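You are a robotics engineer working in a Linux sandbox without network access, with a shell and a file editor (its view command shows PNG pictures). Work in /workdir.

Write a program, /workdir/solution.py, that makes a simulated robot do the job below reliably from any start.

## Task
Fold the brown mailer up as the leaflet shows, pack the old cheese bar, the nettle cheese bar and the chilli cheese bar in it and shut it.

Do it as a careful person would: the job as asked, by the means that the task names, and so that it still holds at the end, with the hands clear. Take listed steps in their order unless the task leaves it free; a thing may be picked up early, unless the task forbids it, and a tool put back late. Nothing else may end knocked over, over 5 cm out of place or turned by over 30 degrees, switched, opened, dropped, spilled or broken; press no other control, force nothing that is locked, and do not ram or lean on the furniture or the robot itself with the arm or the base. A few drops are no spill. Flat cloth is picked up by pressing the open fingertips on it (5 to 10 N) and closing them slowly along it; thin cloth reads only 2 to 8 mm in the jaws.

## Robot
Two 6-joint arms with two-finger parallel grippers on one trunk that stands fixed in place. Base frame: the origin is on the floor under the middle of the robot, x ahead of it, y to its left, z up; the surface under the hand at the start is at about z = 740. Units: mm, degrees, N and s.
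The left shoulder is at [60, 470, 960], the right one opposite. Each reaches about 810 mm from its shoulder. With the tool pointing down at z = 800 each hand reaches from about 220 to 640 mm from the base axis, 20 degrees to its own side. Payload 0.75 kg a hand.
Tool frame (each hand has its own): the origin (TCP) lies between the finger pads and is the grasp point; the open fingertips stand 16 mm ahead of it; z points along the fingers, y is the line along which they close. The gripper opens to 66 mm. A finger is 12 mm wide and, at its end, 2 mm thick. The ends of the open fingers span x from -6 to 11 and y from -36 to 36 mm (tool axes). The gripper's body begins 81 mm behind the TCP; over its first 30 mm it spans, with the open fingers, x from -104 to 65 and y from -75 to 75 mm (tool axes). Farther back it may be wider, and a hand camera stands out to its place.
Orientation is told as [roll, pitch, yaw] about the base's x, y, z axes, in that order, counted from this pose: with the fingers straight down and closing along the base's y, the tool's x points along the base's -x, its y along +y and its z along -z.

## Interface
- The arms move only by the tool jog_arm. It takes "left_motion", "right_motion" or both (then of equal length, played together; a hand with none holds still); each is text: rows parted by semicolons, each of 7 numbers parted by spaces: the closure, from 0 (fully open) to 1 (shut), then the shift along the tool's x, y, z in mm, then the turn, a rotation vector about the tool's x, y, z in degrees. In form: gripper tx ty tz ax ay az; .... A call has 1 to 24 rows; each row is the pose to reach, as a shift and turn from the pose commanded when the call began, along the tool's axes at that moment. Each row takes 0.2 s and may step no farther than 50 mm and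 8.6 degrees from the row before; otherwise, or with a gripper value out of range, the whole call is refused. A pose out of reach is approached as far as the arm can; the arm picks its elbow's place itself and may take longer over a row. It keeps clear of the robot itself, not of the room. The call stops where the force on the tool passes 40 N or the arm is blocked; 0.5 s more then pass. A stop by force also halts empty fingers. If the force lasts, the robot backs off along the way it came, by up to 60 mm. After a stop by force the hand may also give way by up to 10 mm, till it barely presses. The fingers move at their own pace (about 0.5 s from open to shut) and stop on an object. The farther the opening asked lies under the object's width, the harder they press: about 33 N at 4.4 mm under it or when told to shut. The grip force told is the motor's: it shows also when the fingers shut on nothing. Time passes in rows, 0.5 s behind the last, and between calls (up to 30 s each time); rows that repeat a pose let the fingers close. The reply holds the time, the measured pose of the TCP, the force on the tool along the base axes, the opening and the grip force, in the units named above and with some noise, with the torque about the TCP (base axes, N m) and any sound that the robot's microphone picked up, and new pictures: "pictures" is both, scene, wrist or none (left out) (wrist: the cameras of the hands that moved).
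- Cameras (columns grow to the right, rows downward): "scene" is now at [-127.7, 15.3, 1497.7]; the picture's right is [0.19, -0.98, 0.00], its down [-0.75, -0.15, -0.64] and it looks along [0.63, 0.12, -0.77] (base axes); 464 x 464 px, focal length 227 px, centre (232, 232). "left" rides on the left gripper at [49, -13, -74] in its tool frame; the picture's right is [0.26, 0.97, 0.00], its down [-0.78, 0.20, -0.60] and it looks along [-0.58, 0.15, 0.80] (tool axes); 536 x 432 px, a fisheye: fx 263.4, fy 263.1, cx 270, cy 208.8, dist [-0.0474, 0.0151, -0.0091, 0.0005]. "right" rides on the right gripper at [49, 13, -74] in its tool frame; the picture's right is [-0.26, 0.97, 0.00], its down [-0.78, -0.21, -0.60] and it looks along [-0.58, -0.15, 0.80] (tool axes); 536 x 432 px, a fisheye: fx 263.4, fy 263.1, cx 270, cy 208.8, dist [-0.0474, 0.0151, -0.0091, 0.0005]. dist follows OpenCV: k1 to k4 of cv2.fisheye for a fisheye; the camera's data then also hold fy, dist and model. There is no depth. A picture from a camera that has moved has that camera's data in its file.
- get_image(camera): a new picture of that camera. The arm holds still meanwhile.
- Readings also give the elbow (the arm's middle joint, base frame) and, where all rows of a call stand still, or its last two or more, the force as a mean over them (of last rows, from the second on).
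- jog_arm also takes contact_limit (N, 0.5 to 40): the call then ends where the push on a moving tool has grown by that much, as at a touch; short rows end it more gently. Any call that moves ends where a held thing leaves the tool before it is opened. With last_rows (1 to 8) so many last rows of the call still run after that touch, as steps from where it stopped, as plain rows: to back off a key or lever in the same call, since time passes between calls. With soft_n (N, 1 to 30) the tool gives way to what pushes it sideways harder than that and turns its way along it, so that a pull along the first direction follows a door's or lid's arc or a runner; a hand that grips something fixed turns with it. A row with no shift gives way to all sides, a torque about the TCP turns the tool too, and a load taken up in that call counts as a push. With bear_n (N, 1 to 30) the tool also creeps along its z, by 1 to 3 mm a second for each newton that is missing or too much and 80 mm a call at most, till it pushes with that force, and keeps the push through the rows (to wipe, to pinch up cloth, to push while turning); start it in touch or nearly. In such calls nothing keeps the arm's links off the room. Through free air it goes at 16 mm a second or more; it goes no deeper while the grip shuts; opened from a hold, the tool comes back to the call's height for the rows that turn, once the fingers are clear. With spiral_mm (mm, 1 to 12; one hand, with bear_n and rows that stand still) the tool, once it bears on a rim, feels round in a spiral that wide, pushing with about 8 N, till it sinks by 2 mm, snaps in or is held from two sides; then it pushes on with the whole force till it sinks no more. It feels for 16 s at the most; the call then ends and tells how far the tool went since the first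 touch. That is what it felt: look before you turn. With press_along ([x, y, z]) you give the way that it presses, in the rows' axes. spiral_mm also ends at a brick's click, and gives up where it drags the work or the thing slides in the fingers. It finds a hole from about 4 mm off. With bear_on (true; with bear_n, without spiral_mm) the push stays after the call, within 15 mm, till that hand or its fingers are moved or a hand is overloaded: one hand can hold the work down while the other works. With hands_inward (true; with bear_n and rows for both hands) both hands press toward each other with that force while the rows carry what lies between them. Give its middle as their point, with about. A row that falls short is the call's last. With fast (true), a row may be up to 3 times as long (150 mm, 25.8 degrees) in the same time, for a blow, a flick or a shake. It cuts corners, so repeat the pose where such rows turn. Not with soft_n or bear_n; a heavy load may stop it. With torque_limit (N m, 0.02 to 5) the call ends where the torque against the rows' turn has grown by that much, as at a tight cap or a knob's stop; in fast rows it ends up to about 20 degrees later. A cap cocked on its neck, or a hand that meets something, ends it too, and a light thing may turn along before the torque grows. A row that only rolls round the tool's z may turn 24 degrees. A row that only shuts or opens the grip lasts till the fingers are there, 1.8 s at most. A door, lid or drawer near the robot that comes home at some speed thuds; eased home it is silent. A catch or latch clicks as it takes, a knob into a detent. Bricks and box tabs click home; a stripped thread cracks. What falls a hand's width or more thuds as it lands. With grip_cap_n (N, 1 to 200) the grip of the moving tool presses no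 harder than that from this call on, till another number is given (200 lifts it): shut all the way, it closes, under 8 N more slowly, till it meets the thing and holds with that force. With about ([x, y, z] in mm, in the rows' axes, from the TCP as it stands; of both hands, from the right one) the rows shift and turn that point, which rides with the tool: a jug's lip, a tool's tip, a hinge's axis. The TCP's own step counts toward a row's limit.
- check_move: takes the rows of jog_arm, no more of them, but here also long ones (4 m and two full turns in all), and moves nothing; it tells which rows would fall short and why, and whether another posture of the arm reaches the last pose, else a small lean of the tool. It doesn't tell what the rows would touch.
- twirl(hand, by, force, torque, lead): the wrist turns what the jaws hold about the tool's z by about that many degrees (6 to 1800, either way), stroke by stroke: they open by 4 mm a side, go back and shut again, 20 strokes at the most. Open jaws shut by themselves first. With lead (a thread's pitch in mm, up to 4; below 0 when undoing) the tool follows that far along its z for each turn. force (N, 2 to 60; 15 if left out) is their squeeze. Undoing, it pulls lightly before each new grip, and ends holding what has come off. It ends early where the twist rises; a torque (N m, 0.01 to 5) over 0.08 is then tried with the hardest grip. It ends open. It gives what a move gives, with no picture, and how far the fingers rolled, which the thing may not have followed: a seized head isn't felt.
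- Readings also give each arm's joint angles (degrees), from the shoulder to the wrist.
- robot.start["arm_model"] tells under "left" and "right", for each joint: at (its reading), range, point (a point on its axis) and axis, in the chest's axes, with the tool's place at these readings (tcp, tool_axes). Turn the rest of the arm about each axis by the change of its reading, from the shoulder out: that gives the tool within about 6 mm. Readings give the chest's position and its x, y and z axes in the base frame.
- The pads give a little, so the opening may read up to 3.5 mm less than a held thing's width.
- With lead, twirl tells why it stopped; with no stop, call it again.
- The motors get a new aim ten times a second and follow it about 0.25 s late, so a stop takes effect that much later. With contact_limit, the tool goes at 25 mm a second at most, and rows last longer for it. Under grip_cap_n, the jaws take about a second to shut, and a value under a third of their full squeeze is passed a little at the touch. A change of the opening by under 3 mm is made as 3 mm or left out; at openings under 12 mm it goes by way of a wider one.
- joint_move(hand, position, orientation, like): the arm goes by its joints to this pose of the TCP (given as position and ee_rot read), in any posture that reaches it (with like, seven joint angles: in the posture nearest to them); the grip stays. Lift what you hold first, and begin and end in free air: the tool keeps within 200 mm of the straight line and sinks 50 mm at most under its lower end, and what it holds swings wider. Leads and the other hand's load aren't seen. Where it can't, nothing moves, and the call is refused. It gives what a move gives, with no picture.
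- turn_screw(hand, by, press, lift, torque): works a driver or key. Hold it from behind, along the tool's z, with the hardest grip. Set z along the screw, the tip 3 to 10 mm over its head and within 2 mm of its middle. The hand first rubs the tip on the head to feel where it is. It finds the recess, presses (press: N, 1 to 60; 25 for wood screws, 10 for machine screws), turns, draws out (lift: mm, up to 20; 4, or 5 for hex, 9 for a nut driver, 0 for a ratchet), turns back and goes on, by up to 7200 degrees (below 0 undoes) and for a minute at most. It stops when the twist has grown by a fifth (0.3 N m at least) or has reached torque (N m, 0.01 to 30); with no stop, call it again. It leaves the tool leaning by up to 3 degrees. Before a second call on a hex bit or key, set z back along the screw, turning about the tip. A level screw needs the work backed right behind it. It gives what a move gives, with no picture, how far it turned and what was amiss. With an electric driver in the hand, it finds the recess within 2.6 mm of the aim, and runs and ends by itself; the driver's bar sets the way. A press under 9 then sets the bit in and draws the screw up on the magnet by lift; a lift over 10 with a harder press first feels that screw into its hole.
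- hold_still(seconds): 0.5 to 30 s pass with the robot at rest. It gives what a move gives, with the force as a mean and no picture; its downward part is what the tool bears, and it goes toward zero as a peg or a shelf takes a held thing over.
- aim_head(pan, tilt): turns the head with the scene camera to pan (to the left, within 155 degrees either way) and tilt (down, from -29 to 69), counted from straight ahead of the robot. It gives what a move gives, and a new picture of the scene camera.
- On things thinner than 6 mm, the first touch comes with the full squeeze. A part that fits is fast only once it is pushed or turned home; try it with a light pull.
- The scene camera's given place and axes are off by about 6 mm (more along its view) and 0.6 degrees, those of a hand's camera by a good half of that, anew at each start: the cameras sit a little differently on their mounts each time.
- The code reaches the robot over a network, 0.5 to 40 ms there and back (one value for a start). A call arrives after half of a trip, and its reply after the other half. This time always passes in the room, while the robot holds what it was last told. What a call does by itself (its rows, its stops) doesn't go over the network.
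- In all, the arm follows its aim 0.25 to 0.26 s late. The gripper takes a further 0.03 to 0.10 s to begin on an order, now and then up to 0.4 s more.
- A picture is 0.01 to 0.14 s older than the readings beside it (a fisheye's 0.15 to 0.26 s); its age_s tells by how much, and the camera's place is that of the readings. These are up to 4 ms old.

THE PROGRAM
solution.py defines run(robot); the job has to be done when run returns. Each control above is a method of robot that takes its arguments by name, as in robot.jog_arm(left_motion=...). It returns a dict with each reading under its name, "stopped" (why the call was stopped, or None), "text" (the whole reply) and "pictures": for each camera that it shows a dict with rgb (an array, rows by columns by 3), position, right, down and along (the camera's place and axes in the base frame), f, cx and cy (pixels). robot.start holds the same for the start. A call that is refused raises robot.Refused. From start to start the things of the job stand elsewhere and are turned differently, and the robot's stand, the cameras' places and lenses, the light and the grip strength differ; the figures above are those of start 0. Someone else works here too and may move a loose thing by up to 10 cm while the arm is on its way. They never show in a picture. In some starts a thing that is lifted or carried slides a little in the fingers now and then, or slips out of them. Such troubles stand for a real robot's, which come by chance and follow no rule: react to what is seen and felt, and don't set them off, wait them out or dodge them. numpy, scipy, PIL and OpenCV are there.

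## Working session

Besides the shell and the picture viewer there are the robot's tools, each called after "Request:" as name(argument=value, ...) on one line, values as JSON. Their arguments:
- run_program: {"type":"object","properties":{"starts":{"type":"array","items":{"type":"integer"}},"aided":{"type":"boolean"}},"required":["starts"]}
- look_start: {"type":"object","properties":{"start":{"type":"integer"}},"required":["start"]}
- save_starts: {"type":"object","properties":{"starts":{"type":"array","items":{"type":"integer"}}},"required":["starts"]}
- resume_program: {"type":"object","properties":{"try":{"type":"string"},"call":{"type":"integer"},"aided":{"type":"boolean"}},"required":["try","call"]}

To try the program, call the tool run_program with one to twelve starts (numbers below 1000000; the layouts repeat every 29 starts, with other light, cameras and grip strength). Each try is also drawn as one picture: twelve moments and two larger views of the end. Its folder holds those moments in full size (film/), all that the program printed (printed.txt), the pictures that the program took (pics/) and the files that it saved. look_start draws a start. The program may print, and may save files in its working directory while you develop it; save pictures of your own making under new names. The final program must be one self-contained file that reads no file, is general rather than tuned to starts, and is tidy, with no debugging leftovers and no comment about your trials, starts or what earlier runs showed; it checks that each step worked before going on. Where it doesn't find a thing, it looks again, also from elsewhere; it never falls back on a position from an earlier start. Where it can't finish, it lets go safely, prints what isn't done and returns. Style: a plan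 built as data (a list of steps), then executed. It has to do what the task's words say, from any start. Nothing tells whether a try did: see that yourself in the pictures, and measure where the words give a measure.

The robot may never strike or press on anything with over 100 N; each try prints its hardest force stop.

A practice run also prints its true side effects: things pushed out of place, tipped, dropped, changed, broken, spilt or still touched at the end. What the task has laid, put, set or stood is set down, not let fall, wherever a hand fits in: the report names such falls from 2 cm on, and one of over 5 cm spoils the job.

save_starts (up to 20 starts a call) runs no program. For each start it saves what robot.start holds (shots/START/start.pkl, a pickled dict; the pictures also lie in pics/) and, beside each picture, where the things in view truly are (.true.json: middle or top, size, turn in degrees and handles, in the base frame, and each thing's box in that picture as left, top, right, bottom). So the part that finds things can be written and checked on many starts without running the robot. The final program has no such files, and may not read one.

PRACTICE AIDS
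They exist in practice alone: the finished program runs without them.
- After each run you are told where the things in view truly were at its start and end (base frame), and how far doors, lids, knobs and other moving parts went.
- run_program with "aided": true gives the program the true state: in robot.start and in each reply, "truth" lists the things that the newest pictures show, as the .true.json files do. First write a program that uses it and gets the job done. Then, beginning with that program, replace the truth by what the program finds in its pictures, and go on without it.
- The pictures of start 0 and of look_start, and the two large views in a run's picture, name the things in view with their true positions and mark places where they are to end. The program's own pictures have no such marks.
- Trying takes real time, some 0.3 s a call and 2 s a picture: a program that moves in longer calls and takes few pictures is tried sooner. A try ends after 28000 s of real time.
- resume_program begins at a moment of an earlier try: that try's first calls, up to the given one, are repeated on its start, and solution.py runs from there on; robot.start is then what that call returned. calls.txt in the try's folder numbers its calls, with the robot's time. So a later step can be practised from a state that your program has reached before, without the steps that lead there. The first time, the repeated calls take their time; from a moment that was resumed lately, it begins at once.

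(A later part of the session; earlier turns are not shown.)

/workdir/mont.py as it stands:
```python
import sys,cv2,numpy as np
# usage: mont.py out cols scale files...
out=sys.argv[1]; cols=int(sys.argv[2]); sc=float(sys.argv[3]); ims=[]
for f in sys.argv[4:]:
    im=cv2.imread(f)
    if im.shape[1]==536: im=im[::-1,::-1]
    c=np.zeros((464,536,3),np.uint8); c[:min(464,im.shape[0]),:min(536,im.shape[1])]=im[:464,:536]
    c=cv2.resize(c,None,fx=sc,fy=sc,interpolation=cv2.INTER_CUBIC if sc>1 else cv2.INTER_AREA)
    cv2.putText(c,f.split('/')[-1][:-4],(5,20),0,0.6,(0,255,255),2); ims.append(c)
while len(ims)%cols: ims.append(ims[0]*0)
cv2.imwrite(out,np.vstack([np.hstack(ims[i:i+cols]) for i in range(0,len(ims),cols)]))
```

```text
truly, at the end (base frame, mm): brown mailer right wall top middle [394.0, -112.0, 801.0], turned to 88.4 degrees (shut 90.0, open 0.0); brown mailer right outer wall middle [394.0, -116.0, 771.0], turned to 89.5 degrees (shut 90.0, open 0.0); brown mailer left wall top middle [368.0, 86.0, 800.0], turned to 92.4 degrees (shut 90.0, open 0.0); brown mailer right inner wall middle [393.0, -108.0, 772.0], turned to 90.9 degrees (shut 90.0, open 0.0); brown mailer left outer wall middle [367.0, 90.0, 771.0], turned to 89.5 degrees (shut 90.0, open 0.0); brown mailer left lid wing middle [369.0, 78.0, 777.0], turned to 91.3 degrees (shut 90.0, open 0.0)
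truly, parts that move: brown mailer left front ear turns from 90 (shut) to 0 (open) degrees: -0 at the start, -13.9 to 147 on the way, 89.5 at the end; brown mailer left inner wall turns from 90 (shut) to 0 (open) degrees: 0 at the start, 0 to 107.1 on the way, 86.9 at the end; brown mailer left wall top turns from 90 (shut) to 0 (open) degrees: 0 at the start, 0 to 98.8 on the way, 92.4 at the end; brown mailer right outer wall turns from 90 (shut) to 0 (open) degrees: -0 at the start, -0.1 to 90.3 on the way, 89.5 at the end; brown mailer right wall top turns from 90 (shut) to 0 (open) degrees: 0 at the start, 0 to 97.5 on the way, 88.4 at the end; brown mailer left outer wall turns from 90 (shut) to 0 (open) degrees: -0 at the start, -0.1 to 90.3 on the way, 89.5 at the end; brown mailer right inner wall turns from 90 (shut) to 0 (open) degrees: 0 at the start, 0 to 109.9 on the way, 90.9 at the end; brown mailer right back ear turns from 90 (shut) to 0 (open) degrees: 0 at the start, -18.4 to 146.7 on the way, 89.5 at the end
done

start 64: the program crashed; ended at 137 s after 112 calls; force stops 0; side effects: none; picture: runs/098_start64/film.png
truly, at the start (base frame, mm): brown mailer middle [378.0, -1.0, 741.0], turned -58.0 degrees; old cheese bar middle [444.0, 382.0, 749.0], turned -126.0 degrees; brown mailer inside top [381.0, 1.0, 743.0], turned -58.0 degrees; nettle cheese bar middle [663.0, 161.0, 749.0], turned -60.0 degrees; chilli cheese bar middle [584.0, -268.0, 749.0], turned -58.0 degrees; brown mailer right front ear middle [369.0, -154.0, 741.0], turned to -0.0 degrees (shut 90.0, open 0.0); brown mailer right outer wall middle [447.0, -114.0, 741.0], turned to -0.0 degrees (shut 90.0, open 0.0); brown mailer right wall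 top middle [464.0, -142.0, 741.0], turned to 0.0 degrees (shut 90.0, open 0.0); brown mailer right inner wall middle [481.0, -170.0, 741.0], turned to 0.0 degrees (shut 90.0, open 0.0); brown mailer front wall middle [302.0, -47.0, 741.0], turned to 0.0 degrees (shut 90.0, open 0.0); brown mailer right back ear middle [518.0, -63.0, 741.0], turned to 0.0 degrees (shut 90.0, open 0.0); brown mailer back wall middle [453.0, 45.0, 741.0], turned to -0.0 degrees (shut 90.0, open 0.0); brown mailer left wall top middle [291.0, 141.0, 741.0], turned to 0.0 degrees (shut 90.0, open 0.0); brown mailer left inner wall middle [274.0, 168.0, 741.0], turned to 0.0 degrees (shut 90.0, open 0.0); brown mailer left outer wall middle [308.0, 113.0, 741.0], turned to -0.0 degrees (shut 90.0, open 0.0); brown mailer right lid wing middle [588.0, -6.0, 741.0], turned to 0.0 degrees (shut 90.0, open 0.0)
truly, at the end (base frame, mm): brown mailer middle [378.0, -1.0, 741.0], turned -58.0 degrees; old cheese bar middle [444.0, 382.0, 749.0], turned -126.0 degrees; brown mailer inside top [381.0, 1.0, 743.0], turned -58.0 degrees; nettle cheese bar middle [663.0, 161.0, 749.0], turned -60.0 degrees; chilli cheese bar middle [584.0, -268.0, 749.0], turned -58.0 degrees; brown mailer left inner wall middle [274.0, 168.0, 741.0], turned to 0.0 degrees (shut 90.0, open 0.0); brown mailer right front ear middle [369.0, -154.0, 741.0], turned to -0.0 degrees (shut 90.0, open 0.0); brown mailer left wall top middle [291.0, 141.0, 741.0], turned to 0.0 degrees (shut 90.0, open 0.0); brown mailer left back ear middle [386.0, 152.0, 741.0], turned to 0.0 degrees (shut 90.0, open 0.0); brown mailer left lid wing middle [469.0, 188.0, 741.0], turned to 0.0 degrees (shut 90.0, open 0.0); brown mailer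 right inner wall middle [481.0, -170.0, 741.0], turned to 0.0 degrees (shut 90.0, open 0.0); brown mailer left outer wall middle [308.0, 113.0, 741.0], turned to -0.0 degrees (shut 90.0, open 0.0); brown mailer right wall top middle [464.0, -142.0, 741.0], turned to 0.0 degrees (shut 90.0, open 0.0)
truly, parts that move: brown mailer right front ear turns from 90 (shut) to 0 (open) degrees: -0 at the start, -0 to -0 on the way, -0 at the end; brown mailer right outer wall turns from 90 (shut) to 0 (open) degrees: -0 at the start, -0 to -0 on the way, -0 at the end; brown mailer right wall top turns from 90 (shut) to 0 (open) degrees: 0 at the start, 0 to 0 on the way, 0 at the end; brown mailer right inner wall turns from 90 (shut) to 0 (open) degrees: 0 at the start, 0 to 0 on the way, 0 at the end; brown mailer front wall turns from 90 (shut) to 0 (open) degrees: 0 at the start, 0 to 0 on the way, 0 at the end; brown mailer right back ear turns from 90 (shut) to 0 (open) degrees: 0 at the start, 0 to 0 on the way, 0 at the end; brown mailer back wall turns from 90 (shut) to 0 (open) degrees: -0 at the start, -0 to -0 on the way, -0 at the end; brown mailer left wall top turns from 90 (shut) to 0 (open) degrees: 0 at the start, 0 to 0 on the way, 0 at the end
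Traceback (most recent call last):
  File "solution.py", line 2051, in run
    while plan and carry_out(rig, plan[0]):
                   ~~~~~~~~~^^^^^^^^^^^^^^
  File "solution.py", line 2043, in carry_out
    attempt(rig, step, step.action)
    ~~~~~~~^^^^^^^^^^^^^^^^^^^^^^^^
  File "solution.py", line 2033, in attempt
    return work(rig)
  File "solution.py", line 1894, in get_bearings
    learn_arms(rig)
    ~~~~~~~~~~^^^^^
  File "solution.py", line 1144, in learn_arms
    scene.place, share = calibrate(pictures, scene.place)
                         ~~~~~~~~~^^^^^^^^^^^^^^^^^^^^^^^
  File "solution.py", line 1164, in calibrate
    hand.mount = find_mount(views[0], np.mean([view.light for view in views], 0), MOUNT[hand.side])
                            ~~~~~^^^
IndexError: list index out of range

start 66: the program ran to its end; ended at 1267 s after 816 calls; force stops 0; side effects: none; picture: runs/098_start66/film.png
truly, at the start (base frame, mm): brown mailer middle [311.0, 98.0, 741.0], turned -84.0 degrees; old cheese bar middle [471.0, 290.0, 749.0], turned 21.0 degrees; brown mailer inside top [315.0, 98.0, 743.0], turned -84.0 degrees; nettle cheese bar middle [474.0, 440.0, 749.0], turned 74.0 degrees; chilli cheese bar middle [297.0, -243.0, 749.0], turned 12.0 degrees; brown mailer right outer wall middle [325.0, -34.0, 741.0], turned to -0.0 degrees (shut 90.0, open 0.0); brown mailer right wall top middle [328.0, -67.0, 741.0], turned to 0.0 degrees (shut 90.0, open 0.0); brown mailer right back ear middle [411.0, -19.0, 741.0], turned to 0.0 degrees (shut 90.0, open 0.0); brown mailer left inner wall middle [292.0, 295.0, 741.0], turned to 0.0 degrees (shut 90.0, open 0.0); brown mailer right inner wall middle [331.0, -99.0,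 741.0], turned to 0.0 degrees (shut 90.0, open 0.0); brown mailer right front ear middle [237.0, -36.0, 741.0], turned to -0.0 degrees (shut 90.0, open 0.0); brown mailer left wall top middle [295.0, 263.0, 741.0], turned to 0.0 degrees (shut 90.0, open 0.0); brown mailer left back ear middle [386.0, 232.0, 741.0], turned to 0.0 degrees (shut 90.0, open 0.0); brown mailer back wall middle [400.0, 107.0, 741.0], turned to -0.0 degrees (shut 90.0, open 0.0); brown mailer right lid wing middle [498.0, 2.0, 741.0], turned to 0.0 degrees (shut 90.0, open 0.0); brown mailer left lid wing middle [476.0, 229.0, 741.0], turned to 0.0 degrees (shut 90.0, open 0.0)
truly, at the end (base frame, mm): brown mailer left wall top middle [401.0, 102.0, 801.0], turned to 89.4 degrees (shut 90.0, open 0.0); brown mailer right wall top middle [389.0, -98.0, 801.0], turned to 88.3 degrees (shut 90.0, open 0.0); brown mailer left outer wall middle [401.0, 105.0, 771.0], turned to 89.5 degrees (shut 90.0, open 0.0); brown mailer right outer wall middle [389.0, -102.0, 771.0], turned to 89.5 degrees (shut 90.0, open 0.0); brown mailer left lid wing middle [400.0, 94.0, 776.0], turned to 89.0 degrees (shut 90.0, open 0.0); brown mailer right inner wall middle [390.0, -95.0, 772.0], turned to 91.0 degrees (shut 90.0, open 0.0)
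truly, parts that move: brown mailer right outer wall turns from 90 (shut) to 0 (open) degrees: -0 at the start, -0.1 to 90.4 on the way, 89.5 at the end; brown mailer right wall top turns from 90 (shut) to 0 (open) degrees: 0 at the start, 0 to 97.6 on the way, 88.3 at the end; brown mailer right back ear turns from 90 (shut) to 0 (open) degrees: 0 at the start, -1.1 to 148.9 on the way, 89.5 at the end; brown mailer left inner wall turns from 90 (shut) to 0 (open) degrees: 0 at the start, 0 to 108 on the way, 89.9 at the end; brown mailer right inner wall turns from 90 (shut) to 0 (open) degrees: 0 at the start, 0 to 110.3 on the way, 91 at the end; brown mailer right front ear turns from 90 (shut) to 0 (open) degrees: -0 at the start, -17.8 to 146.8 on the way, 89.5 at the end; brown mailer left wall top turns from 90 (shut) to 0 (open) degrees: 0 at the start, -0.1 to 98.8 on the way, 89.4 at the end; brown mailer left back ear turns from 90 (shut) to 0 (open) degrees: 0 at the start, -17.4 to 146 on the way, 89.5 at the end
done

start 67: the program ran to its end; ended at 1139 s after 786 calls; force stops 0; side effects: bar chilli was dropped, not set down; chilli cheese bar was let fall 7 cm into its place; picture: runs/098_start67/film.png
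truly, at the start (base frame, mm): brown mailer middle [274.0, -137.0, 741.0], turned -67.0 degrees; old cheese bar middle [424.0, 118.0, 749.0], turned -15.0 degrees; brown mailer inside top [277.0, -135.0, 743.0], turned -67.0 degrees; nettle cheese bar middle [600.0, 226.0, 749.0], turned -173.0 degrees; chilli cheese bar middle [443.0, -387.0, 749.0], turned 146.0 degrees; brown mailer right inner wall middle [352.0, -319.0, 741.0], turned to 0.0 degrees (shut 90.0, open 0.0); brown mailer right wall top middle [339.0, -289.0, 741.0], turned to 0.0 degrees (shut 90.0, open 0.0); brown mailer right outer wall middle [326.0, -259.0, 741.0], turned to -0.0 degrees (shut 90.0, open 0.0); brown mailer right back ear middle [404.0, -218.0, 741.0], turned to 0.0 degrees (shut 90.0, open 0.0); brown mailer right front ear middle [243.0, -287.0, 741.0], turned to -0.0 degrees (shut 90.0, open 0.0); brown mailer right lid wing middle [481.0, -171.0, 741.0], turned to 0.0 degrees (shut 90.0, open 0.0); brown mailer left lid wing middle [391.0, 38.0, 741.0], turned to 0.0 degrees (shut 90.0, open 0.0); brown mailer left back ear middle [304.0, 14.0, 741.0], turned to 0.0 degrees (shut 90.0, open 0.0); brown mailer left wall top middle [208.0, 16.0, 741.0], turned to 0.0 degrees (shut 90.0, open 0.0); brown mailer left inner wall middle [195.0, 45.0, 741.0], turned to 0.0 degrees (shut 90.0, open 0.0); brown mailer left outer wall middle [221.0, -14.0, 741.0], turned to -0.0 degrees (shut 90.0, open 0.0)
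truly, at the end (base frame, mm): brown mailer middle [375.0, -8.0, 741.0], turned -86.0 degrees; old cheese bar middle [385.0, -64.0, 752.0], turned 4.0 degrees; brown mailer inside top [379.0, -8.0, 743.0], turned -86.0 degrees; nettle cheese bar middle [380.0, 48.0, 752.0], turned 178.0 degrees; chilli cheese bar middle [377.0, -158.0, 749.0], turned 168.0 degrees; brown mailer right lid wing middle [442.0, -117.0, 859.0], turned to 1.4 degrees (shut 90.0, open 0.0); brown mailer left lid wing middle [428.0, 109.0, 859.0], turned to 0.1 degrees (shut 90.0, open 0.0); brown mailer right wall top middle [382.0, -108.0, 801.0], turned to 87.3 degrees (shut 90.0, open 0.0); brown mailer right front ear middle [349.0, -110.0, 770.0], turned to 89.5 degrees (shut 90.0, open 0.0); brown mailer left wall top middle [369.0, 92.0, 800.0], turned to 92.4 degrees (shut 90.0, open 0.0); brown mailer right outer wall middle [382.0, -111.0, 771.0], turned to 89.5 degrees (shut 90.0, open 0.0); brown mailer right inner wall middle [382.0, -104.0, 772.0], turned to 92.0 degrees (shut 90.0, open 0.0); brown mailer left outer wall middle [368.0, 95.0, 771.0], turned to 89.5 degrees (shut 90.0, open 0.0); brown mailer right back ear middle [415.0, -106.0, 770.0], turned to 89.5 degrees (shut 90.0, open 0.0)
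truly, parts that move: brown mailer right inner wall turns from 90 (shut) to 0 (open) degrees: 0 at the start, 0 to 110.3 on the way, 92 at the end; brown mailer right wall top turns from 90 (shut) to 0 (open) degrees: 0 at the start, 0 to 93.3 on the way, 87.3 at the end; brown mailer right outer wall turns from 90 (shut) to 0 (open) degrees: -0 at the start, -0.1 to 90.3 on the way, 89.5 at the end; brown mailer right back ear turns from 90 (shut) to 0 (open) degrees: 0 at the start, -16.1 to 146.1 on the way, 89.5 at the end; brown mailer right front ear turns from 90 (shut) to 0 (open) degrees: -0 at the start, -20.5 to 148.2 on the way, 89.5 at the end; brown mailer right lid wing turns from 90 (shut) to 0 (open) degrees: 0 at the start, 0 to 2 on the way, 1.4 at the end; brown mailer left lid wing turns from 90 (shut) to 0 (open) degrees: 0 at the start, 0 to 0.1 on the way, 0.1 at the end; brown mailer left back ear turns from 90 (shut) to 0 (open) degrees: 0 at the start, -1 to 146.1 on the way, 89.5 at the end
not done: pack the chilli cheese bar; bend the lid's left wing and its tuck; bend the lid's right wing and its tuck; bend the tuck square; tuck the li

start 68: the program ran to its end; ended at 1253 s after 823 calls; force stops 0; side effects: none; picture: runs/098_start68/film.png
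truly, at the start (base frame, mm): brown mailer middle [357.0, -19.0, 741.0], turned -116.0 degrees; old cheese bar middle [373.0, 386.0, 749.0], turned 15.0 degrees; brown mailer inside top [361.0, -21.0, 743.0], turned -116.0 degrees; nettle cheese bar middle [326.0, 252.0, 749.0], turned 20.0 degrees; chilli cheese bar middle [382.0, -373.0, 749.0], turned 150.0 degrees; brown mailer left front ear middle [334.0, 132.0, 741.0], turned to -0.0 degrees (shut 90.0, open 0.0); brown mailer left inner wall middle [444.0, 159.0, 741.0], turned to 0.0 degrees (shut 90.0, open 0.0); brown mailer left wall top middle [430.0, 130.0, 741.0], turned to 0.0 degrees (shut 90.0, open 0.0); brown mailer left outer wall middle [415.0, 101.0, 741.0], turned to -0.0 degrees (shut 90.0, open 0.0); brown mailer right front ear middle [224.0, -94.0, 741.0], turned to -0.0 degrees (shut 90.0, open 0.0); brown mailer right outer wall middle [299.0, -139.0, 741.0], turned to -0.0 degrees (shut 90.0, open 0.0); brown mailer right wall top middle [285.0, -168.0, 741.0], turned to 0.0 degrees (shut 90.0, open 0.0); brown mailer front wall middle [278.0, 20.0, 741.0], turned to 0.0 degrees (shut 90.0, open 0.0); brown mailer right inner wall middle [270.0, -197.0, 741.0], turned to 0.0 degrees (shut 90.0, open 0.0); brown mailer left back ear middle [491.0, 56.0, 741.0], turned to 0.0 degrees (shut 90.0, open 0.0); brown mailer right back ear middle [380.0, -171.0, 741.0], turned to 0.0 degrees (shut 90.0, open 0.0)
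truly, at the end (base frame, mm): brown mailer right wall top middle [404.0, -106.0, 801.0], turned to 89.2 degrees (shut 90.0, open 0.0); brown mailer left wall top middle [393.0, 94.0, 801.0], turned to 87.6 degrees (shut 90.0, open 0.0); brown mailer right outer wall middle [405.0, -109.0, 771.0], turned to 89.5 degrees (shut 90.0, open 0.0); brown mailer right inner wall middle [404.0, -102.0, 772.0], turned to 90.1 degrees (shut 90.0, open 0.0); brown mailer left outer wall middle [393.0, 98.0, 771.0], turned to 89.5 degrees (shut 90.0, open 0.0); brown mailer left lid wing middle [394.0, 87.0, 776.0], turned to 89.0 degrees (shut 90.0, open 0.0)
truly, parts that move: brown mailer left front ear turns from 90 (shut) to 0 (open) degrees: -0 at the start, -18.7 to 146.6 on the way, 89.5 at the end; brown mailer left inner wall turns from 90 (shut) to 0 (open) degrees: 0 at the start, 0 to 107 on the way, 91.7 at the end; brown mailer left wall top turns from 90 (shut) to 0 (open) degrees: 0 at the start, 0 to 98.8 on the way, 87.6 at the end; brown mailer left outer wall turns from 90 (shut) to 0 (open) degrees: -0 at the start, -0.1 to 90.4 on the way, 89.5 at the end; brown mailer right front ear turns from 90 (shut) to 0 (open) degrees: -0 at the start, -18.7 to 147.7 on the way, 89.5 at the end; brown mailer right outer wall turns from 90 (shut) to 0 (open) degrees: -0 at the start, -0.1 to 90.3 on the way, 89.5 at the end; brown mailer right wall top turns from 90 (shut) to 0 (open) degrees: 0 at the start, -0.3 to 97.7 on the way, 89.2 at the end; brown mailer front wall turns from 90 (shut) to 0 (open) degrees: 0 at the start, 0 to 143.1 on the way, 89.3 at the end
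done

start 69: the program ran to its end; ended at 1199 s after 771 calls; force stops 0; side effects: none; picture: runs/098_start69/film.png
truly, at the start (base frame, mm): brown mailer middle [342.0, -30.0, 741.0], turned -74.0 degrees; old cheese bar middle [581.0, 212.0, 749.0], turned 157.0 degrees; brown mailer inside top [346.0, -29.0, 743.0], turned -74.0 degrees; nettle cheese bar middle [538.0, 345.0, 749.0], turned -44.0 degrees; chilli cheese bar middle [528.0, -352.0, 749.0], turned -137.0 degrees; brown mailer left back ear middle [392.0, 115.0, 741.0], turned to 0.0 degrees (shut 90.0, open 0.0); brown mailer left inner wall middle [289.0, 161.0, 741.0], turned to 0.0 degrees (shut 90.0, open 0.0); brown mailer left wall top middle [298.0, 130.0, 741.0], turned to 0.0 degrees (shut 90.0, open 0.0); brown mailer left outer wall middle [307.0, 98.0, 741.0], turned to -0.0 degrees (shut 90.0, open 0.0); brown mailer left lid wing middle [482.0, 127.0, 741.0], turned to 0.0 degrees (shut 90.0, open 0.0); brown mailer front wall middle [257.0, -54.0, 741.0], turned to 0.0 degrees (shut 90.0, open 0.0); brown mailer left front ear middle [224.0, 68.0, 741.0], turned to -0.0 degrees (shut 90.0, open 0.0); brown mailer right front ear middle [292.0, -175.0, 741.0], turned to -0.0 degrees (shut 90.0, open 0.0); brown mailer back wall middle [428.0, -7.0, 741.0], turned to -0.0 degrees (shut 90.0, open 0.0); brown mailer right outer wall middle [378.0, -158.0, 741.0], turned to -0.0 degrees (shut 90.0, open 0.0); brown mailer right wall top middle [387.0, -190.0, 741.0], turned to 0.0 degrees (shut 90.0, open 0.0)
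truly, at the end (base frame, mm): brown mailer right wall top middle [404.0, -101.0, 801.0], turned to 86.8 degrees (shut 90.0, open 0.0); brown mailer left wall top middle [389.0, 99.0, 801.0], turned to 88.0 degrees (shut 90.0, open 0.0); brown mailer right outer wall middle [405.0, -104.0, 771.0], turned to 89.5 degrees (shut 90.0, open 0.0); brown mailer right inner wall middle [404.0, -97.0, 772.0], turned to 92.5 degrees (shut 90.0, open 0.0); brown mailer left outer wall middle [389.0, 103.0, 771.0], turned to 89.5 degrees (shut 90.0, open 0.0); brown mailer left lid wing middle [390.0, 91.0, 776.0], turned to 91.1 degrees (shut 90.0, open 0.0)
truly, parts that move: brown mailer left back ear turns from 90 (shut) to 0 (open) degrees: 0 at the start, -1 to 147.3 on the way, 89.5 at the end; brown mailer left inner wall turns from 90 (shut) to 0 (open) degrees: 0 at the start, 0 to 106.7 on the way, 91.3 at the end; brown mailer left wall top turns from 90 (shut) to 0 (open) degrees: 0 at the start, -0.3 to 99.2 on the way, 88 at the end; brown mailer left outer wall turns from 90 (shut) to 0 (open) degrees: -0 at the start, -0.1 to 90.3 on the way, 89.5 at the end; brown mailer left lid wing turns from 90 (shut) to 0 (open) degrees: 0 at the start, 0 to 155.1 on the way, 91.1 at the end; brown mailer front wall turns from 90 (shut) to 0 (open) degrees: 0 at the start, 0 to 142.5 on the way, 89.4 at the end; brown mailer left front ear turns from 90 (shut) to 0 (open) degrees: -0 at the start, -17.3 to 142.1 on the way, 89.5 at the end; brown mailer right front ear turns from 90 (shut) to 0 (open) degrees: -0 at the start, -17.3 to 147.1 on the way, 89.5 at the end
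done

start 71: the program ran to its end; ended at 1242 s after 778 calls; force stops 0; side effects: none; picture: runs/098_start71/film.png
truly, at the start (base frame, mm): brown mailer middle [322.0, 71.0, 741.0], turned -99.0 degrees; old cheese bar middle [532.0, 283.0, 749.0], turned -118.0 degrees; brown mailer inside top [326.0, 71.0, 743.0], turned -99.0 degrees; nettle cheese bar middle [473.0, 463.0, 749.0], turned 139.0 degrees; chilli cheese bar middle [505.0, -195.0, 749.0], turned -75.0 degrees; brown mailer right back ear middle [389.0, -67.0, 741.0], turned to 0.0 degrees (shut 90.0, open 0.0); brown mailer right outer wall middle [301.0, -60.0, 741.0], turned to -0.0 degrees (shut 90.0, open 0.0); brown mailer back wall middle [410.0, 57.0, 741.0], turned to -0.0 degrees (shut 90.0, open 0.0); brown mailer right wall top middle [296.0, -92.0, 741.0], turned to 0.0 degrees (shut 90.0, open 0.0); brown mailer left inner wall middle [353.0, 267.0, 741.0], turned to 0.0 degrees (shut 90.0, open 0.0); brown mailer right inner wall middle [291.0, -124.0, 741.0], turned to 0.0 degrees (shut 90.0, open 0.0); brown mailer right front ear middle [216.0, -39.0, 741.0], turned to -0.0 degrees (shut 90.0, open 0.0); brown mailer left wall top middle [348.0, 235.0, 741.0], turned to 0.0 degrees (shut 90.0, open 0.0); brown mailer front wall middle [235.0, 85.0, 741.0], turned to 0.0 degrees (shut 90.0, open 0.0); brown mailer right lid wing middle [479.0, -69.0, 741.0], turned to 0.0 degrees (shut 90.0, open 0.0); brown mailer lid middle [496.0, 44.0, 741.0], turned to -0.0 degrees (shut 90.0, open 0.0)
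truly, at the end (base frame, mm): brown mailer right wall top middle [394.0, -108.0, 801.0], turned to 88.3 degrees (shut 90.0, open 0.0); brown mailer left wall top middle [385.0, 92.0, 800.0], turned to 93.2 degrees (shut 90.0, open 0.0); brown mailer right outer wall middle [394.0, -111.0, 771.0], turned to 89.5 degrees (shut 90.0, open 0.0); brown mailer right inner wall middle [393.0, -104.0, 772.0], turned to 91.0 degrees (shut 90.0, open 0.0); brown mailer left outer wall middle [385.0, 95.0, 771.0], turned to 89.5 degrees (shut 90.0, open 0.0); brown mailer left lid wing middle [385.0, 83.0, 777.0], turned to 91.6 degrees (shut 90.0, open 0.0)
truly, parts that move: brown mailer right back ear turns from 90 (shut) to 0 (open) degrees: 0 at the start, -17.7 to 147.4 on the way, 89.5 at the end; brown mailer right outer wall turns from 90 (shut) to 0 (open) degrees: -0 at the start, -0.1 to 90.3 on the way, 89.5 at the end; brown mailer back wall turns from 90 (shut) to 0 (open) degrees: -0 at the start, -0 to 143.3 on the way, 91.3 at the end; brown mailer right wall top turns from 90 (shut) to 0 (open) degrees: 0 at the start, -0.1 to 97.4 on the way, 88.3 at the end; brown mailer left inner wall turns from 90 (shut) to 0 (open) degrees: 0 at the start, 0 to 107.1 on the way, 86.1 at the end; brown mailer right inner wall turns from 90 (shut) to 0 (open) degrees: 0 at the start, 0 to 110.3 on the way, 91 at the end; brown mailer right front ear turns from 90 (shut) to 0 (open) degrees: -0 at the start, -12.5 to 147.9 on the way, 89.5 at the end; brown mailer left wall top turns from 90 (shut) to 0 (open) degrees: 0 at the start, -0.1 to 98.8 on the way, 93.2 at the end
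done

start 76: the program ran to its end; ended at 1257 s after 798 calls; force stops 0; side effects: none; picture: runs/098_start76/film.png
truly, at the start (base frame, mm): brown mailer middle [339.0, -81.0, 741.0], turned -112.0 degrees; old cheese bar middle [521.0, 151.0, 749.0], turned 89.0 degrees; brown mailer inside top [342.0, -83.0, 743.0], turned -112.0 degrees; nettle cheese bar middle [410.0, 226.0, 749.0], turned -131.0 degrees; chilli cheese bar middle [314.0, -443.0, 749.0], turned 0.0 degrees; brown mailer right lid wing middle [460.0, -253.0, 741.0], turned to 0.0 degrees (shut 90.0, open 0.0); brown mailer right back ear middle [373.0, -231.0, 741.0], turned to 0.0 degrees (shut 90.0, open 0.0); brown mailer left front ear middle [304.0, 68.0, 741.0], turned to -0.0 degrees (shut 90.0, open 0.0); brown mailer left wall top middle [400.0, 73.0, 741.0], turned to 0.0 degrees (shut 90.0, open 0.0); brown mailer left outer wall middle [388.0, 42.0, 741.0], turned to -0.0 degrees (shut 90.0, open 0.0); brown mailer left inner wall middle [412.0, 103.0, 741.0], turned to 0.0 degrees (shut 90.0, open 0.0); brown mailer lid middle [502.0, -147.0, 741.0], turned to -0.0 degrees (shut 90.0, open 0.0); brown mailer tuck flap middle [579.0, -177.0, 741.0], turned to -0.0 degrees (shut 90.0, open 0.0); brown mailer back wall middle [421.0, -114.0, 741.0], turned to -0.0 degrees (shut 90.0, open 0.0); brown mailer left back ear middle [466.0, 3.0, 741.0], turned to 0.0 degrees (shut 90.0, open 0.0); brown mailer front wall middle [257.0, -49.0, 741.0], turned to 0.0 degrees (shut 90.0, open 0.0)
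truly, at the end (base frame, mm): brown mailer right wall top middle [382.0, -98.0, 801.0], turned to 88.0 degrees (shut 90.0, open 0.0); brown mailer left wall top middle [392.0, 102.0, 801.0], turned to 89.6 degrees (shut 90.0, open 0.0); brown mailer right outer wall middle [382.0, -102.0, 771.0], turned to 89.5 degrees (shut 90.0, open 0.0); brown mailer left outer wall middle [392.0, 105.0, 771.0], turned to 89.5 degrees (shut 90.0, open 0.0); brown mailer right inner wall middle [382.0, -95.0, 772.0], turned to 91.3 degrees (shut 90.0, open 0.0); brown mailer left lid wing middle [392.0, 92.0, 776.0], turned to 92.7 degrees (shut 90.0, open 0.0)
truly, parts that move: brown mailer right lid wing turns from 90 (shut) to 0 (open) degrees: 0 at the start, 0 to 154.4 on the way, 91.4 at the end; brown mailer right back ear turns from 90 (shut) to 0 (open) degrees: 0 at the start, -1.2 to 146.6 on the way, 89.5 at the end; brown mailer left front ear turns from 90 (shut) to 0 (open) degrees: -0 at the start, -17.9 to 145 on the way, 89.5 at the end; brown mailer left wall top turns from 90 (shut) to 0 (open) degrees: 0 at the start, 0 to 98.8 on the way, 89.6 at the end; brown mailer left outer wall turns from 90 (shut) to 0 (open) degrees: -0 at the start, -0.1 to 90.3 on the way, 89.5 at the end; brown mailer left inner wall turns from 90 (shut) to 0 (open) degrees: 0 at the start, 0 to 107 on the way, 89.7 at the end; brown mailer lid turns from 90 (shut) to 0 (open) degrees: -0 at the start, -0.6 to 91.5 on the way, 91.2 at the end; brown mailer tuck flap turns from 90 (shut) to 0 (open) degrees: -0 at the start, -0 to 151 on the way, 89 at the end
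done

start 77: the program ran to its end; ended at 1289 s after 855 calls; force stops 0; side effects: none; picture: runs/098_start77/film.png
truly, at the start (base frame, mm): brown mailer middle [370.0, 39.0, 741.0], turned -95.0 degrees; old cheese bar middle [411.0, 369.0, 749.0], turned -141.0 degrees; brown mailer inside top [374.0, 39.0, 743.0], turned -95.0 degrees; nettle cheese bar middle [654.0, 180.0, 749.0], turned -92.0 degrees; chilli cheese bar middle [436.0, -393.0, 749.0], turned 121.0 degrees; brown mailer left inner wall middle [387.0, 236.0, 741.0], turned to 0.0 degrees (shut 90.0, open 0.0); brown mailer left wall top middle [384.0, 204.0, 741.0], turned to 0.0 degrees (shut 90.0, open 0.0); brown mailer left outer wall middle [382.0, 172.0, 741.0], turned to -0.0 degrees (shut 90.0, open 0.0); brown mailer left front ear middle [294.0, 172.0, 741.0], turned to -0.0 degrees (shut 90.0, open 0.0); brown mailer left back ear middle [468.0, 157.0, 741.0], turned to 0.0 degrees (shut 90.0, open 0.0); brown mailer right outer wall middle [359.0, -93.0, 741.0], turned to -0.0 degrees (shut 90.0, open 0.0); brown mailer right wall top middle [356.0, -126.0, 741.0], turned to 0.0 degrees (shut 90.0, open 0.0); brown mailer right inner wall middle [353.0, -158.0, 741.0], turned to 0.0 degrees (shut 90.0, open 0.0); brown mailer right front ear middle [272.0, -79.0, 741.0], turned to -0.0 degrees (shut 90.0, open 0.0); brown mailer right back ear middle [446.0, -94.0, 741.0], turned to 0.0 degrees (shut 90.0, open 0.0); brown mailer left lid wing middle [556.0, 137.0, 741.0], turned to 0.0 degrees (shut 90.0, open 0.0)
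truly, at the end (base frame, mm): brown mailer left wall top middle [393.0, 114.0, 801.0], turned to 89.9 degrees (shut 90.0, open 0.0); brown mailer left outer wall middle [393.0, 117.0, 771.0], turned to 89.5 degrees (shut 90.0, open 0.0); brown mailer right wall top middle [394.0, -86.0, 801.0], turned to 88.3 degrees (shut 90.0, open 0.0); brown mailer left lid wing middle [393.0, 105.0, 776.0], turned to 92.7 degrees (shut 90.0, open 0.0); brown mailer right outer wall middle [394.0, -90.0, 771.0], turned to 89.5 degrees (shut 90.0, open 0.0); brown mailer right inner wall middle [394.0, -83.0, 772.0], turned to 91.0 degrees (shut 90.0, open 0.0)
truly, parts that move: brown mailer left inner wall turns from 90 (shut) to 0 (open) degrees: 0 at the start, 0 to 106.5 on the way, 89.4 at the end; brown mailer left wall top turns from 90 (shut) to 0 (open) degrees: 0 at the start, 0 to 99.1 on the way, 89.9 at the end; brown mailer left outer wall turns from 90 (shut) to 0 (open) degrees: -0 at the start, -0.1 to 90.4 on the way, 89.5 at the end; brown mailer left front ear turns from 90 (shut) to 0 (open) degrees: -0 at the start, -16.9 to 145.9 on the way, 89.5 at the end; brown mailer left back ear turns from 90 (shut) to 0 (open) degrees: 0 at the start, -14 to 147.2 on the way, 89.5 at the end; brown mailer right outer wall turns from 90 (shut) to 0 (open) degrees: -0 at the start, -0.1 to 90.9 on the way, 89.5 at the end; brown mailer right wall top turns from 90 (shut) to 0 (open) degrees: 0 at the start, -0.1 to 94.5 on the way, 88.3 at the end; brown mailer right inner wall turns from 90 (shut) to 0 (open) degrees: 0 at the start, -0.3 to 110.2 on the way, 91 at the end
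done
```

```bash
cd /workdir
cat runs/098_start64/log.txt | cut -c1-160; echo; sed -n '/pack the chilli/,$p' runs/098_start67/log.txt | cut -c1-170 | head -50; echo; grep -H '^[a-z].*: ' runs/098_*/log.txt | grep -v "start67\|not done" | cut -c6-170
```

```text
== 0 find the things and learn where the hands are lead 1
    old 0.55 [438.9 394.3  54. ]
    nettle 0.41 [659.6 164.9 120. ]
    chilli 0.49 [ 580.2 -267.7  124. ]
    nettle 0.42 [643.2 155.8 115. ]
    chilli 0.51 [ 582.8 -272.   124. ]
    nettle 0.46 [645.  159.8 114. ]
    chilli 0.48 [ 582.  -264.3  126. ]
    nettle 0.53 [444. 370.  54.]
    chilli 0.46 [444. 370.  54.]
    nettle 0.23 [ 553.1 -196.4  118. ]
    chilli 0.83 [ 588. -265.  118.]
    nettle 0.49 [437.8 373.3  54. ]
    nettle 0.26 [ 202.9 -173.    55. ]
    nettle 0.75 [658.5 142.9 122. ]
found [114.4 334.3 172. ] leaflet [ 550.  -542.5  740. ] [ 672.5  -40.  1020. ]
find the things and learn where the hands are: the left arm found no way: it found no way there; nothing moved
== 74 find the things and learn where the hands are lead 1
    old 0.55 [437.7 392.7  56. ]
    nettle 0.43 [644.8 156.4 116. ]
    chilli 0.47 [ 579.4 -265.8  124. ]
    old 0.55 [440.3 391.2  54. ]
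    nettle 0.43 [641.4 154.9 111. ]
    chilli 0.51 [ 582.8 -272.   124. ]
    nettle 0.46 [645.3 159.5 115. ]
    chilli 0.49 [ 582.  -264.3  126. ]
    nettle 0.53 [444. 370.  54.]
    chilli 0.47 [444.8 370.6  54. ]
    nettle 0.24 [ 553.5 -197.3  118. ]
    chilli 0.84 [ 588. -265.  118.]
    nettle 0.50 [437.8 373.3  54. ]
    nettle 0.25 [ 211.4 -181.5   55. ]
    nettle 0.75 [658.5 142.9 122. ]
found [ 869.6 -117.6   82. ] leaflet [ 550. -537.  740.] [ 588. -367. 1020.]

== 1011 pack the chilli cheese bar lead -1
   in box chilli 0.32 [398.2  81.   26. ] [-38.  561.4  58. ]
    chilli 0.69 [ 440.3 -482.8  148. ]
    chilli right 180 16 0.87 [ 439.9 -481.5  150. ] [ 3.7 -1.2  2. ]
1028 grip 2,0,6 e2,2,-2 F1,-1,3 op46
   in hand 0.79 [-1.1 -0.1] -1 [-0.   1.1  1. ]
pack the chilli cheese bar: stopped in row 6 (right hand): the held thing left the tool; the commanded pose is now the measured one
1060 LOOK 382,-8,4 d0.4,1.1,-0.3 m0.91/1036 Lt=87(92) Li=92(87)
   in box chilli 0.36 [413.7 -97.2 175. ] [30.4 62.1  7. ]
== 1060 pack the chilli cheese bar lead -1
   in box chilli 0.36 [413.7 -97.2 175. ] [30.4 62.1  7. ]
    chilli 0.68 [ 384.9 -157.5  167. ]
pack the chilli cheese bar: there is no way to take the chilli bar
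1085 LOOK 382,-8,4 d0.6,1.2,-0.3 m0.90/1048 Lt=87(92) Li=92(87)
   in box chilli 0.36 [415.8 -97.3 175. ] [32.6 62.1  7. ]
== 1085 pack the chilli cheese bar lead -1
   in box chilli 0.36 [415.8 -97.3 175. ] [32.6 62.1  7. ]
    chilli 0.68 [ 384.9 -157.5  167. ]
pack the chilli cheese bar: there is no way to take the chilli bar
1110 LOOK 382,-8,4 d0.4,1.3,-0.4 m0.89/1050 Lt=87(92) Li=92(87)
   in box chilli 0.36 [415.6 -97.1 175. ] [32.4 62.2  7. ]
== 1110 pack the chilli cheese bar lead -1
   in box chilli 0.36 [415.6 -97.1 175. ] [32.4 62.2  7. ]
    chilli 0.68 [ 384.9 -157.5  167. ]
pack the chilli cheese bar: there is no way to take the chilli bar
1135 LOOK 382,-8,4 d0.4,1.2,-0.3 m0.90/1046 Lt=87(92) Li=92(87)
   in box chilli 0.36 [415.7 -97.2 175. ] [32.4 62.1  7. ]
not done: pack the chilli cheese bar; bend the lid's left wing and its tuck; bend the lid's right wing and its tuck; bend the tuck square; tuck the lid in; press the lid 

098_start58/log.txt:pack the nettle cheese bar: the fingers missed the nettle bar
098_start60/log.txt:raise the front wall: stopped in row 15 (left hand): the force on the tool passed its limit at 40 N (the readings are from after the stop); the c
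098_start64/log.txt:find the things and learn where the hands are: the left arm found no way: it found no way there; nothing moved
098_start66/log.txt:lay the blank out: the fingers missed the old bar
098_start77/log.txt:pack the chilli cheese bar: stopped in row 5 (right hand): the held thing left the tool; the commanded pose is now the measured one
```

```bash
cd /workdir; grep -H -B3 -A3 "left the tool\|slipped from\|has slid" runs/0[789]*/log.txt | grep -v "^--" | grep "pack\|lay the\|in box\|in hand\| grip " | cut -c6-150 | head -60; ls -d runs/081*; grep -n "" runs/098_start60/log.txt | sed -n '/raise the front/,/fold the left/p' | cut -c1-150
```

```text
074_start3/log.txt-853 grip 2,0,6 e1,1,0 F-3,-3,4 op46
074_start3/log.txt:pack the nettle cheese bar: stopped in row 5 (left hand): the held thing left the tool; the commanded pose is now the measured
074_start3/log.txt-   in box nettle 0.24 [358.8  46.4  90. ] [-219.3 -235.6  -49. ]
074_start3/log.txt-== 875 pack the nettle cheese bar lead 1
074_start7/log.txt-893 grip 2,-0,6 e1,-1,-2 F3,-1,2 op46
074_start7/log.txt:pack the nettle cheese bar: stopped in row 5 (left hand): the held thing left the tool; the commanded pose is now the measured
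074_start7/log.txt-   in box nettle 0.28 [350.9  49.4  90. ] [-148.2 -381.6  -85. ]
074_start7/log.txt-== 915 pack the nettle cheese bar lead 1
078_start13/log.txt-773 grip 2,0,6 e-1,-1,-1 F-3,-1,3 op46 click, click
078_start13/log.txt-   in hand 0.64 [ 4.2 -0.9] 3 [ 0.8 -0.8  3. ]
078_start13/log.txt:pack the old cheese bar: stopped in row 5 (left hand): the held thing left the tool; the commanded pose is now the measured o
078_start13/log.txt-   in box old 0.37 [428.1 -48.2   4. ] [  40.9 -202.3   27. ]
078_start13/log.txt-== 808 pack the old cheese bar lead 1
078_start4/log.txt-153 grip 0,0,6 e2,1,-1 F-0,1,5 op46
078_start4/log.txt:lay the blank out: stopped in row 5 (right hand): the held thing left the tool; the commanded pose is now the measured one
078_start4/log.txt-== 180 lay the blank out lead -1
078_start9/log.txt-125 grip 0,0,6 e1,1,-2 F0,0,4 op46 M274,-137 y23 z741 t0
078_start9/log.txt:lay the blank out: stopped in row 5 (left hand): the held thing left the tool; the commanded pose is now the measured one
078_start9/log.txt-== 152 lay the blank out lead -1
082_start21/log.txt-155 grip 0,0,6 e1,-1,-1 F-1,0,6 op46
082_start21/log.txt:lay the blank out: stopped in row 5 (right hand): the held thing left the tool; the commanded pose is now the measured one
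082_start21/log.txt-== 180 lay the blank out lead -1
082_start21/log.txt-947 grip 4,-0,6 e3,-0,3 F-3,-1,2 op46
082_start21/log.txt:pack the nettle cheese bar: stopped (left hand): the held thing left the tool; the commanded pose is now the measured one
082_start21/log.txt-   in box nettle 0.46 [400.9 -46.9   9. ] [  58.5 -324.3  -10. ]
082_start21/log.txt-== 974 pack the nettle cheese bar lead -1
082_start26/log.txt-910 grip 2,0,6 e1,0,-1 F-1,0,5 op46
082_start26/log.txt:pack the chilli cheese bar: stopped (right hand): the held thing left the tool; the commanded pose is now the measured one
082_start26/log.txt-   in box chilli 0.30 [385.1 -38.6  -4. ] [-82.2 296.4 -32. ]
082_start26/log.txt-== 934 pack the chilli cheese bar lead 1
098_start67/log.txt-168 grip 2,0,6 e-0,1,-2 F4,-3,3 op46
098_start67/log.txt:lay the blank out: stopped (left hand): the held thing left the tool; the commanded pose is now the measured one
098_start67/log.txt-== 196 lay the blank out lead -1
098_start67/log.txt-1028 grip 2,0,6 e2,2,-2 F1,-1,3 op46
098_start67/log.txt-   in hand 0.79 [-1.1 -0.1] -1 [-0.   1.1  1. ]
098_start67/log.txt:pack the chilli cheese bar: stopped in row 6 (right hand): the held thing left the tool; the commanded pose is now the measur
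098_start67/log.txt-   in box chilli 0.36 [413.7 -97.2 175. ] [30.4 62.1  7. ]
098_start67/log.txt-== 1060 pack the chilli cheese bar lead -1
098_start77/log.txt-970 grip 2,-0,6 e2,0,-2 F3,-1,3 op46
098_start77/log.txt:pack the chilli cheese bar: stopped in row 5 (right hand): the held thing left the tool; the commanded pose is now the measur
098_start77/log.txt-   in box chilli 0.28 [334.   24.6  37. ] [-108.2  521.5   71. ]
098_start77/log.txt-== 992 pack the chilli cheese bar lead 1
runs/081_start1
37:== 319 raise the front wall lead 1
38:330 pinch -56,35,3 e-2,0,-0 F-4,5,25 op60 b=82
39:338 lifted -56,35,3 e-6,1,0 F-3,4,26 op50 f=7
40:352 LOOK 374,8,-2 d-0.8,-1.1,-0.2 m0.94/1145 f=7?
41:363 pinch -56,35,3 e-2,0,-0 F-3,4,24 op60 M377,11 y-2 z742 t0 b=80
42:raise the front wall: stopped in row 15 (left hand): the force on the tool passed its limit at 40 N (the readings are from after the stop); the com
43:385 LOOK 376,7,-2 d-0.8,-0.6,-0.4 m0.95/1151 
44:== 385 raise the front wall lead 1
45:400 hold 28,-36,4 e1,2,-0 F5,9,19 op0 M380,10 y-2 z741 t0 f=11
46:405 over -19,35,30 e-1,-2,4 F-10,5,13 op45 Lfe=-8 M383,8 y-3 z741 t0 Rfe=-8 f=140
47:420 off -85,175,139 e-1,-0,0 F4,-4,-4 op61 Lfe=-5 Rfe=-5
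48:436 LOOK 380,5,-4 d-0.8,-0.8,-0.5 m0.94/1110 f=85? Lfe=-8(-5) Rfe=-8(-5)
49:== 436 fold the left ears in lead 1
```

```bash
cd /workdir; ls runs/098_start64/pics | head -8; python3 mont.py tmp/m.png 2 1.4 $(ls runs/098_start64/pics/*scene.png | sed -n 2p) $(ls runs/098_start62/pics/*scene.png | sed -n 2p)
```

```text
000_left.json
000_left.png
000_right.json
000_right.png
000_scene.json
000_scene.png
006_scene.json
006_scene.png
```

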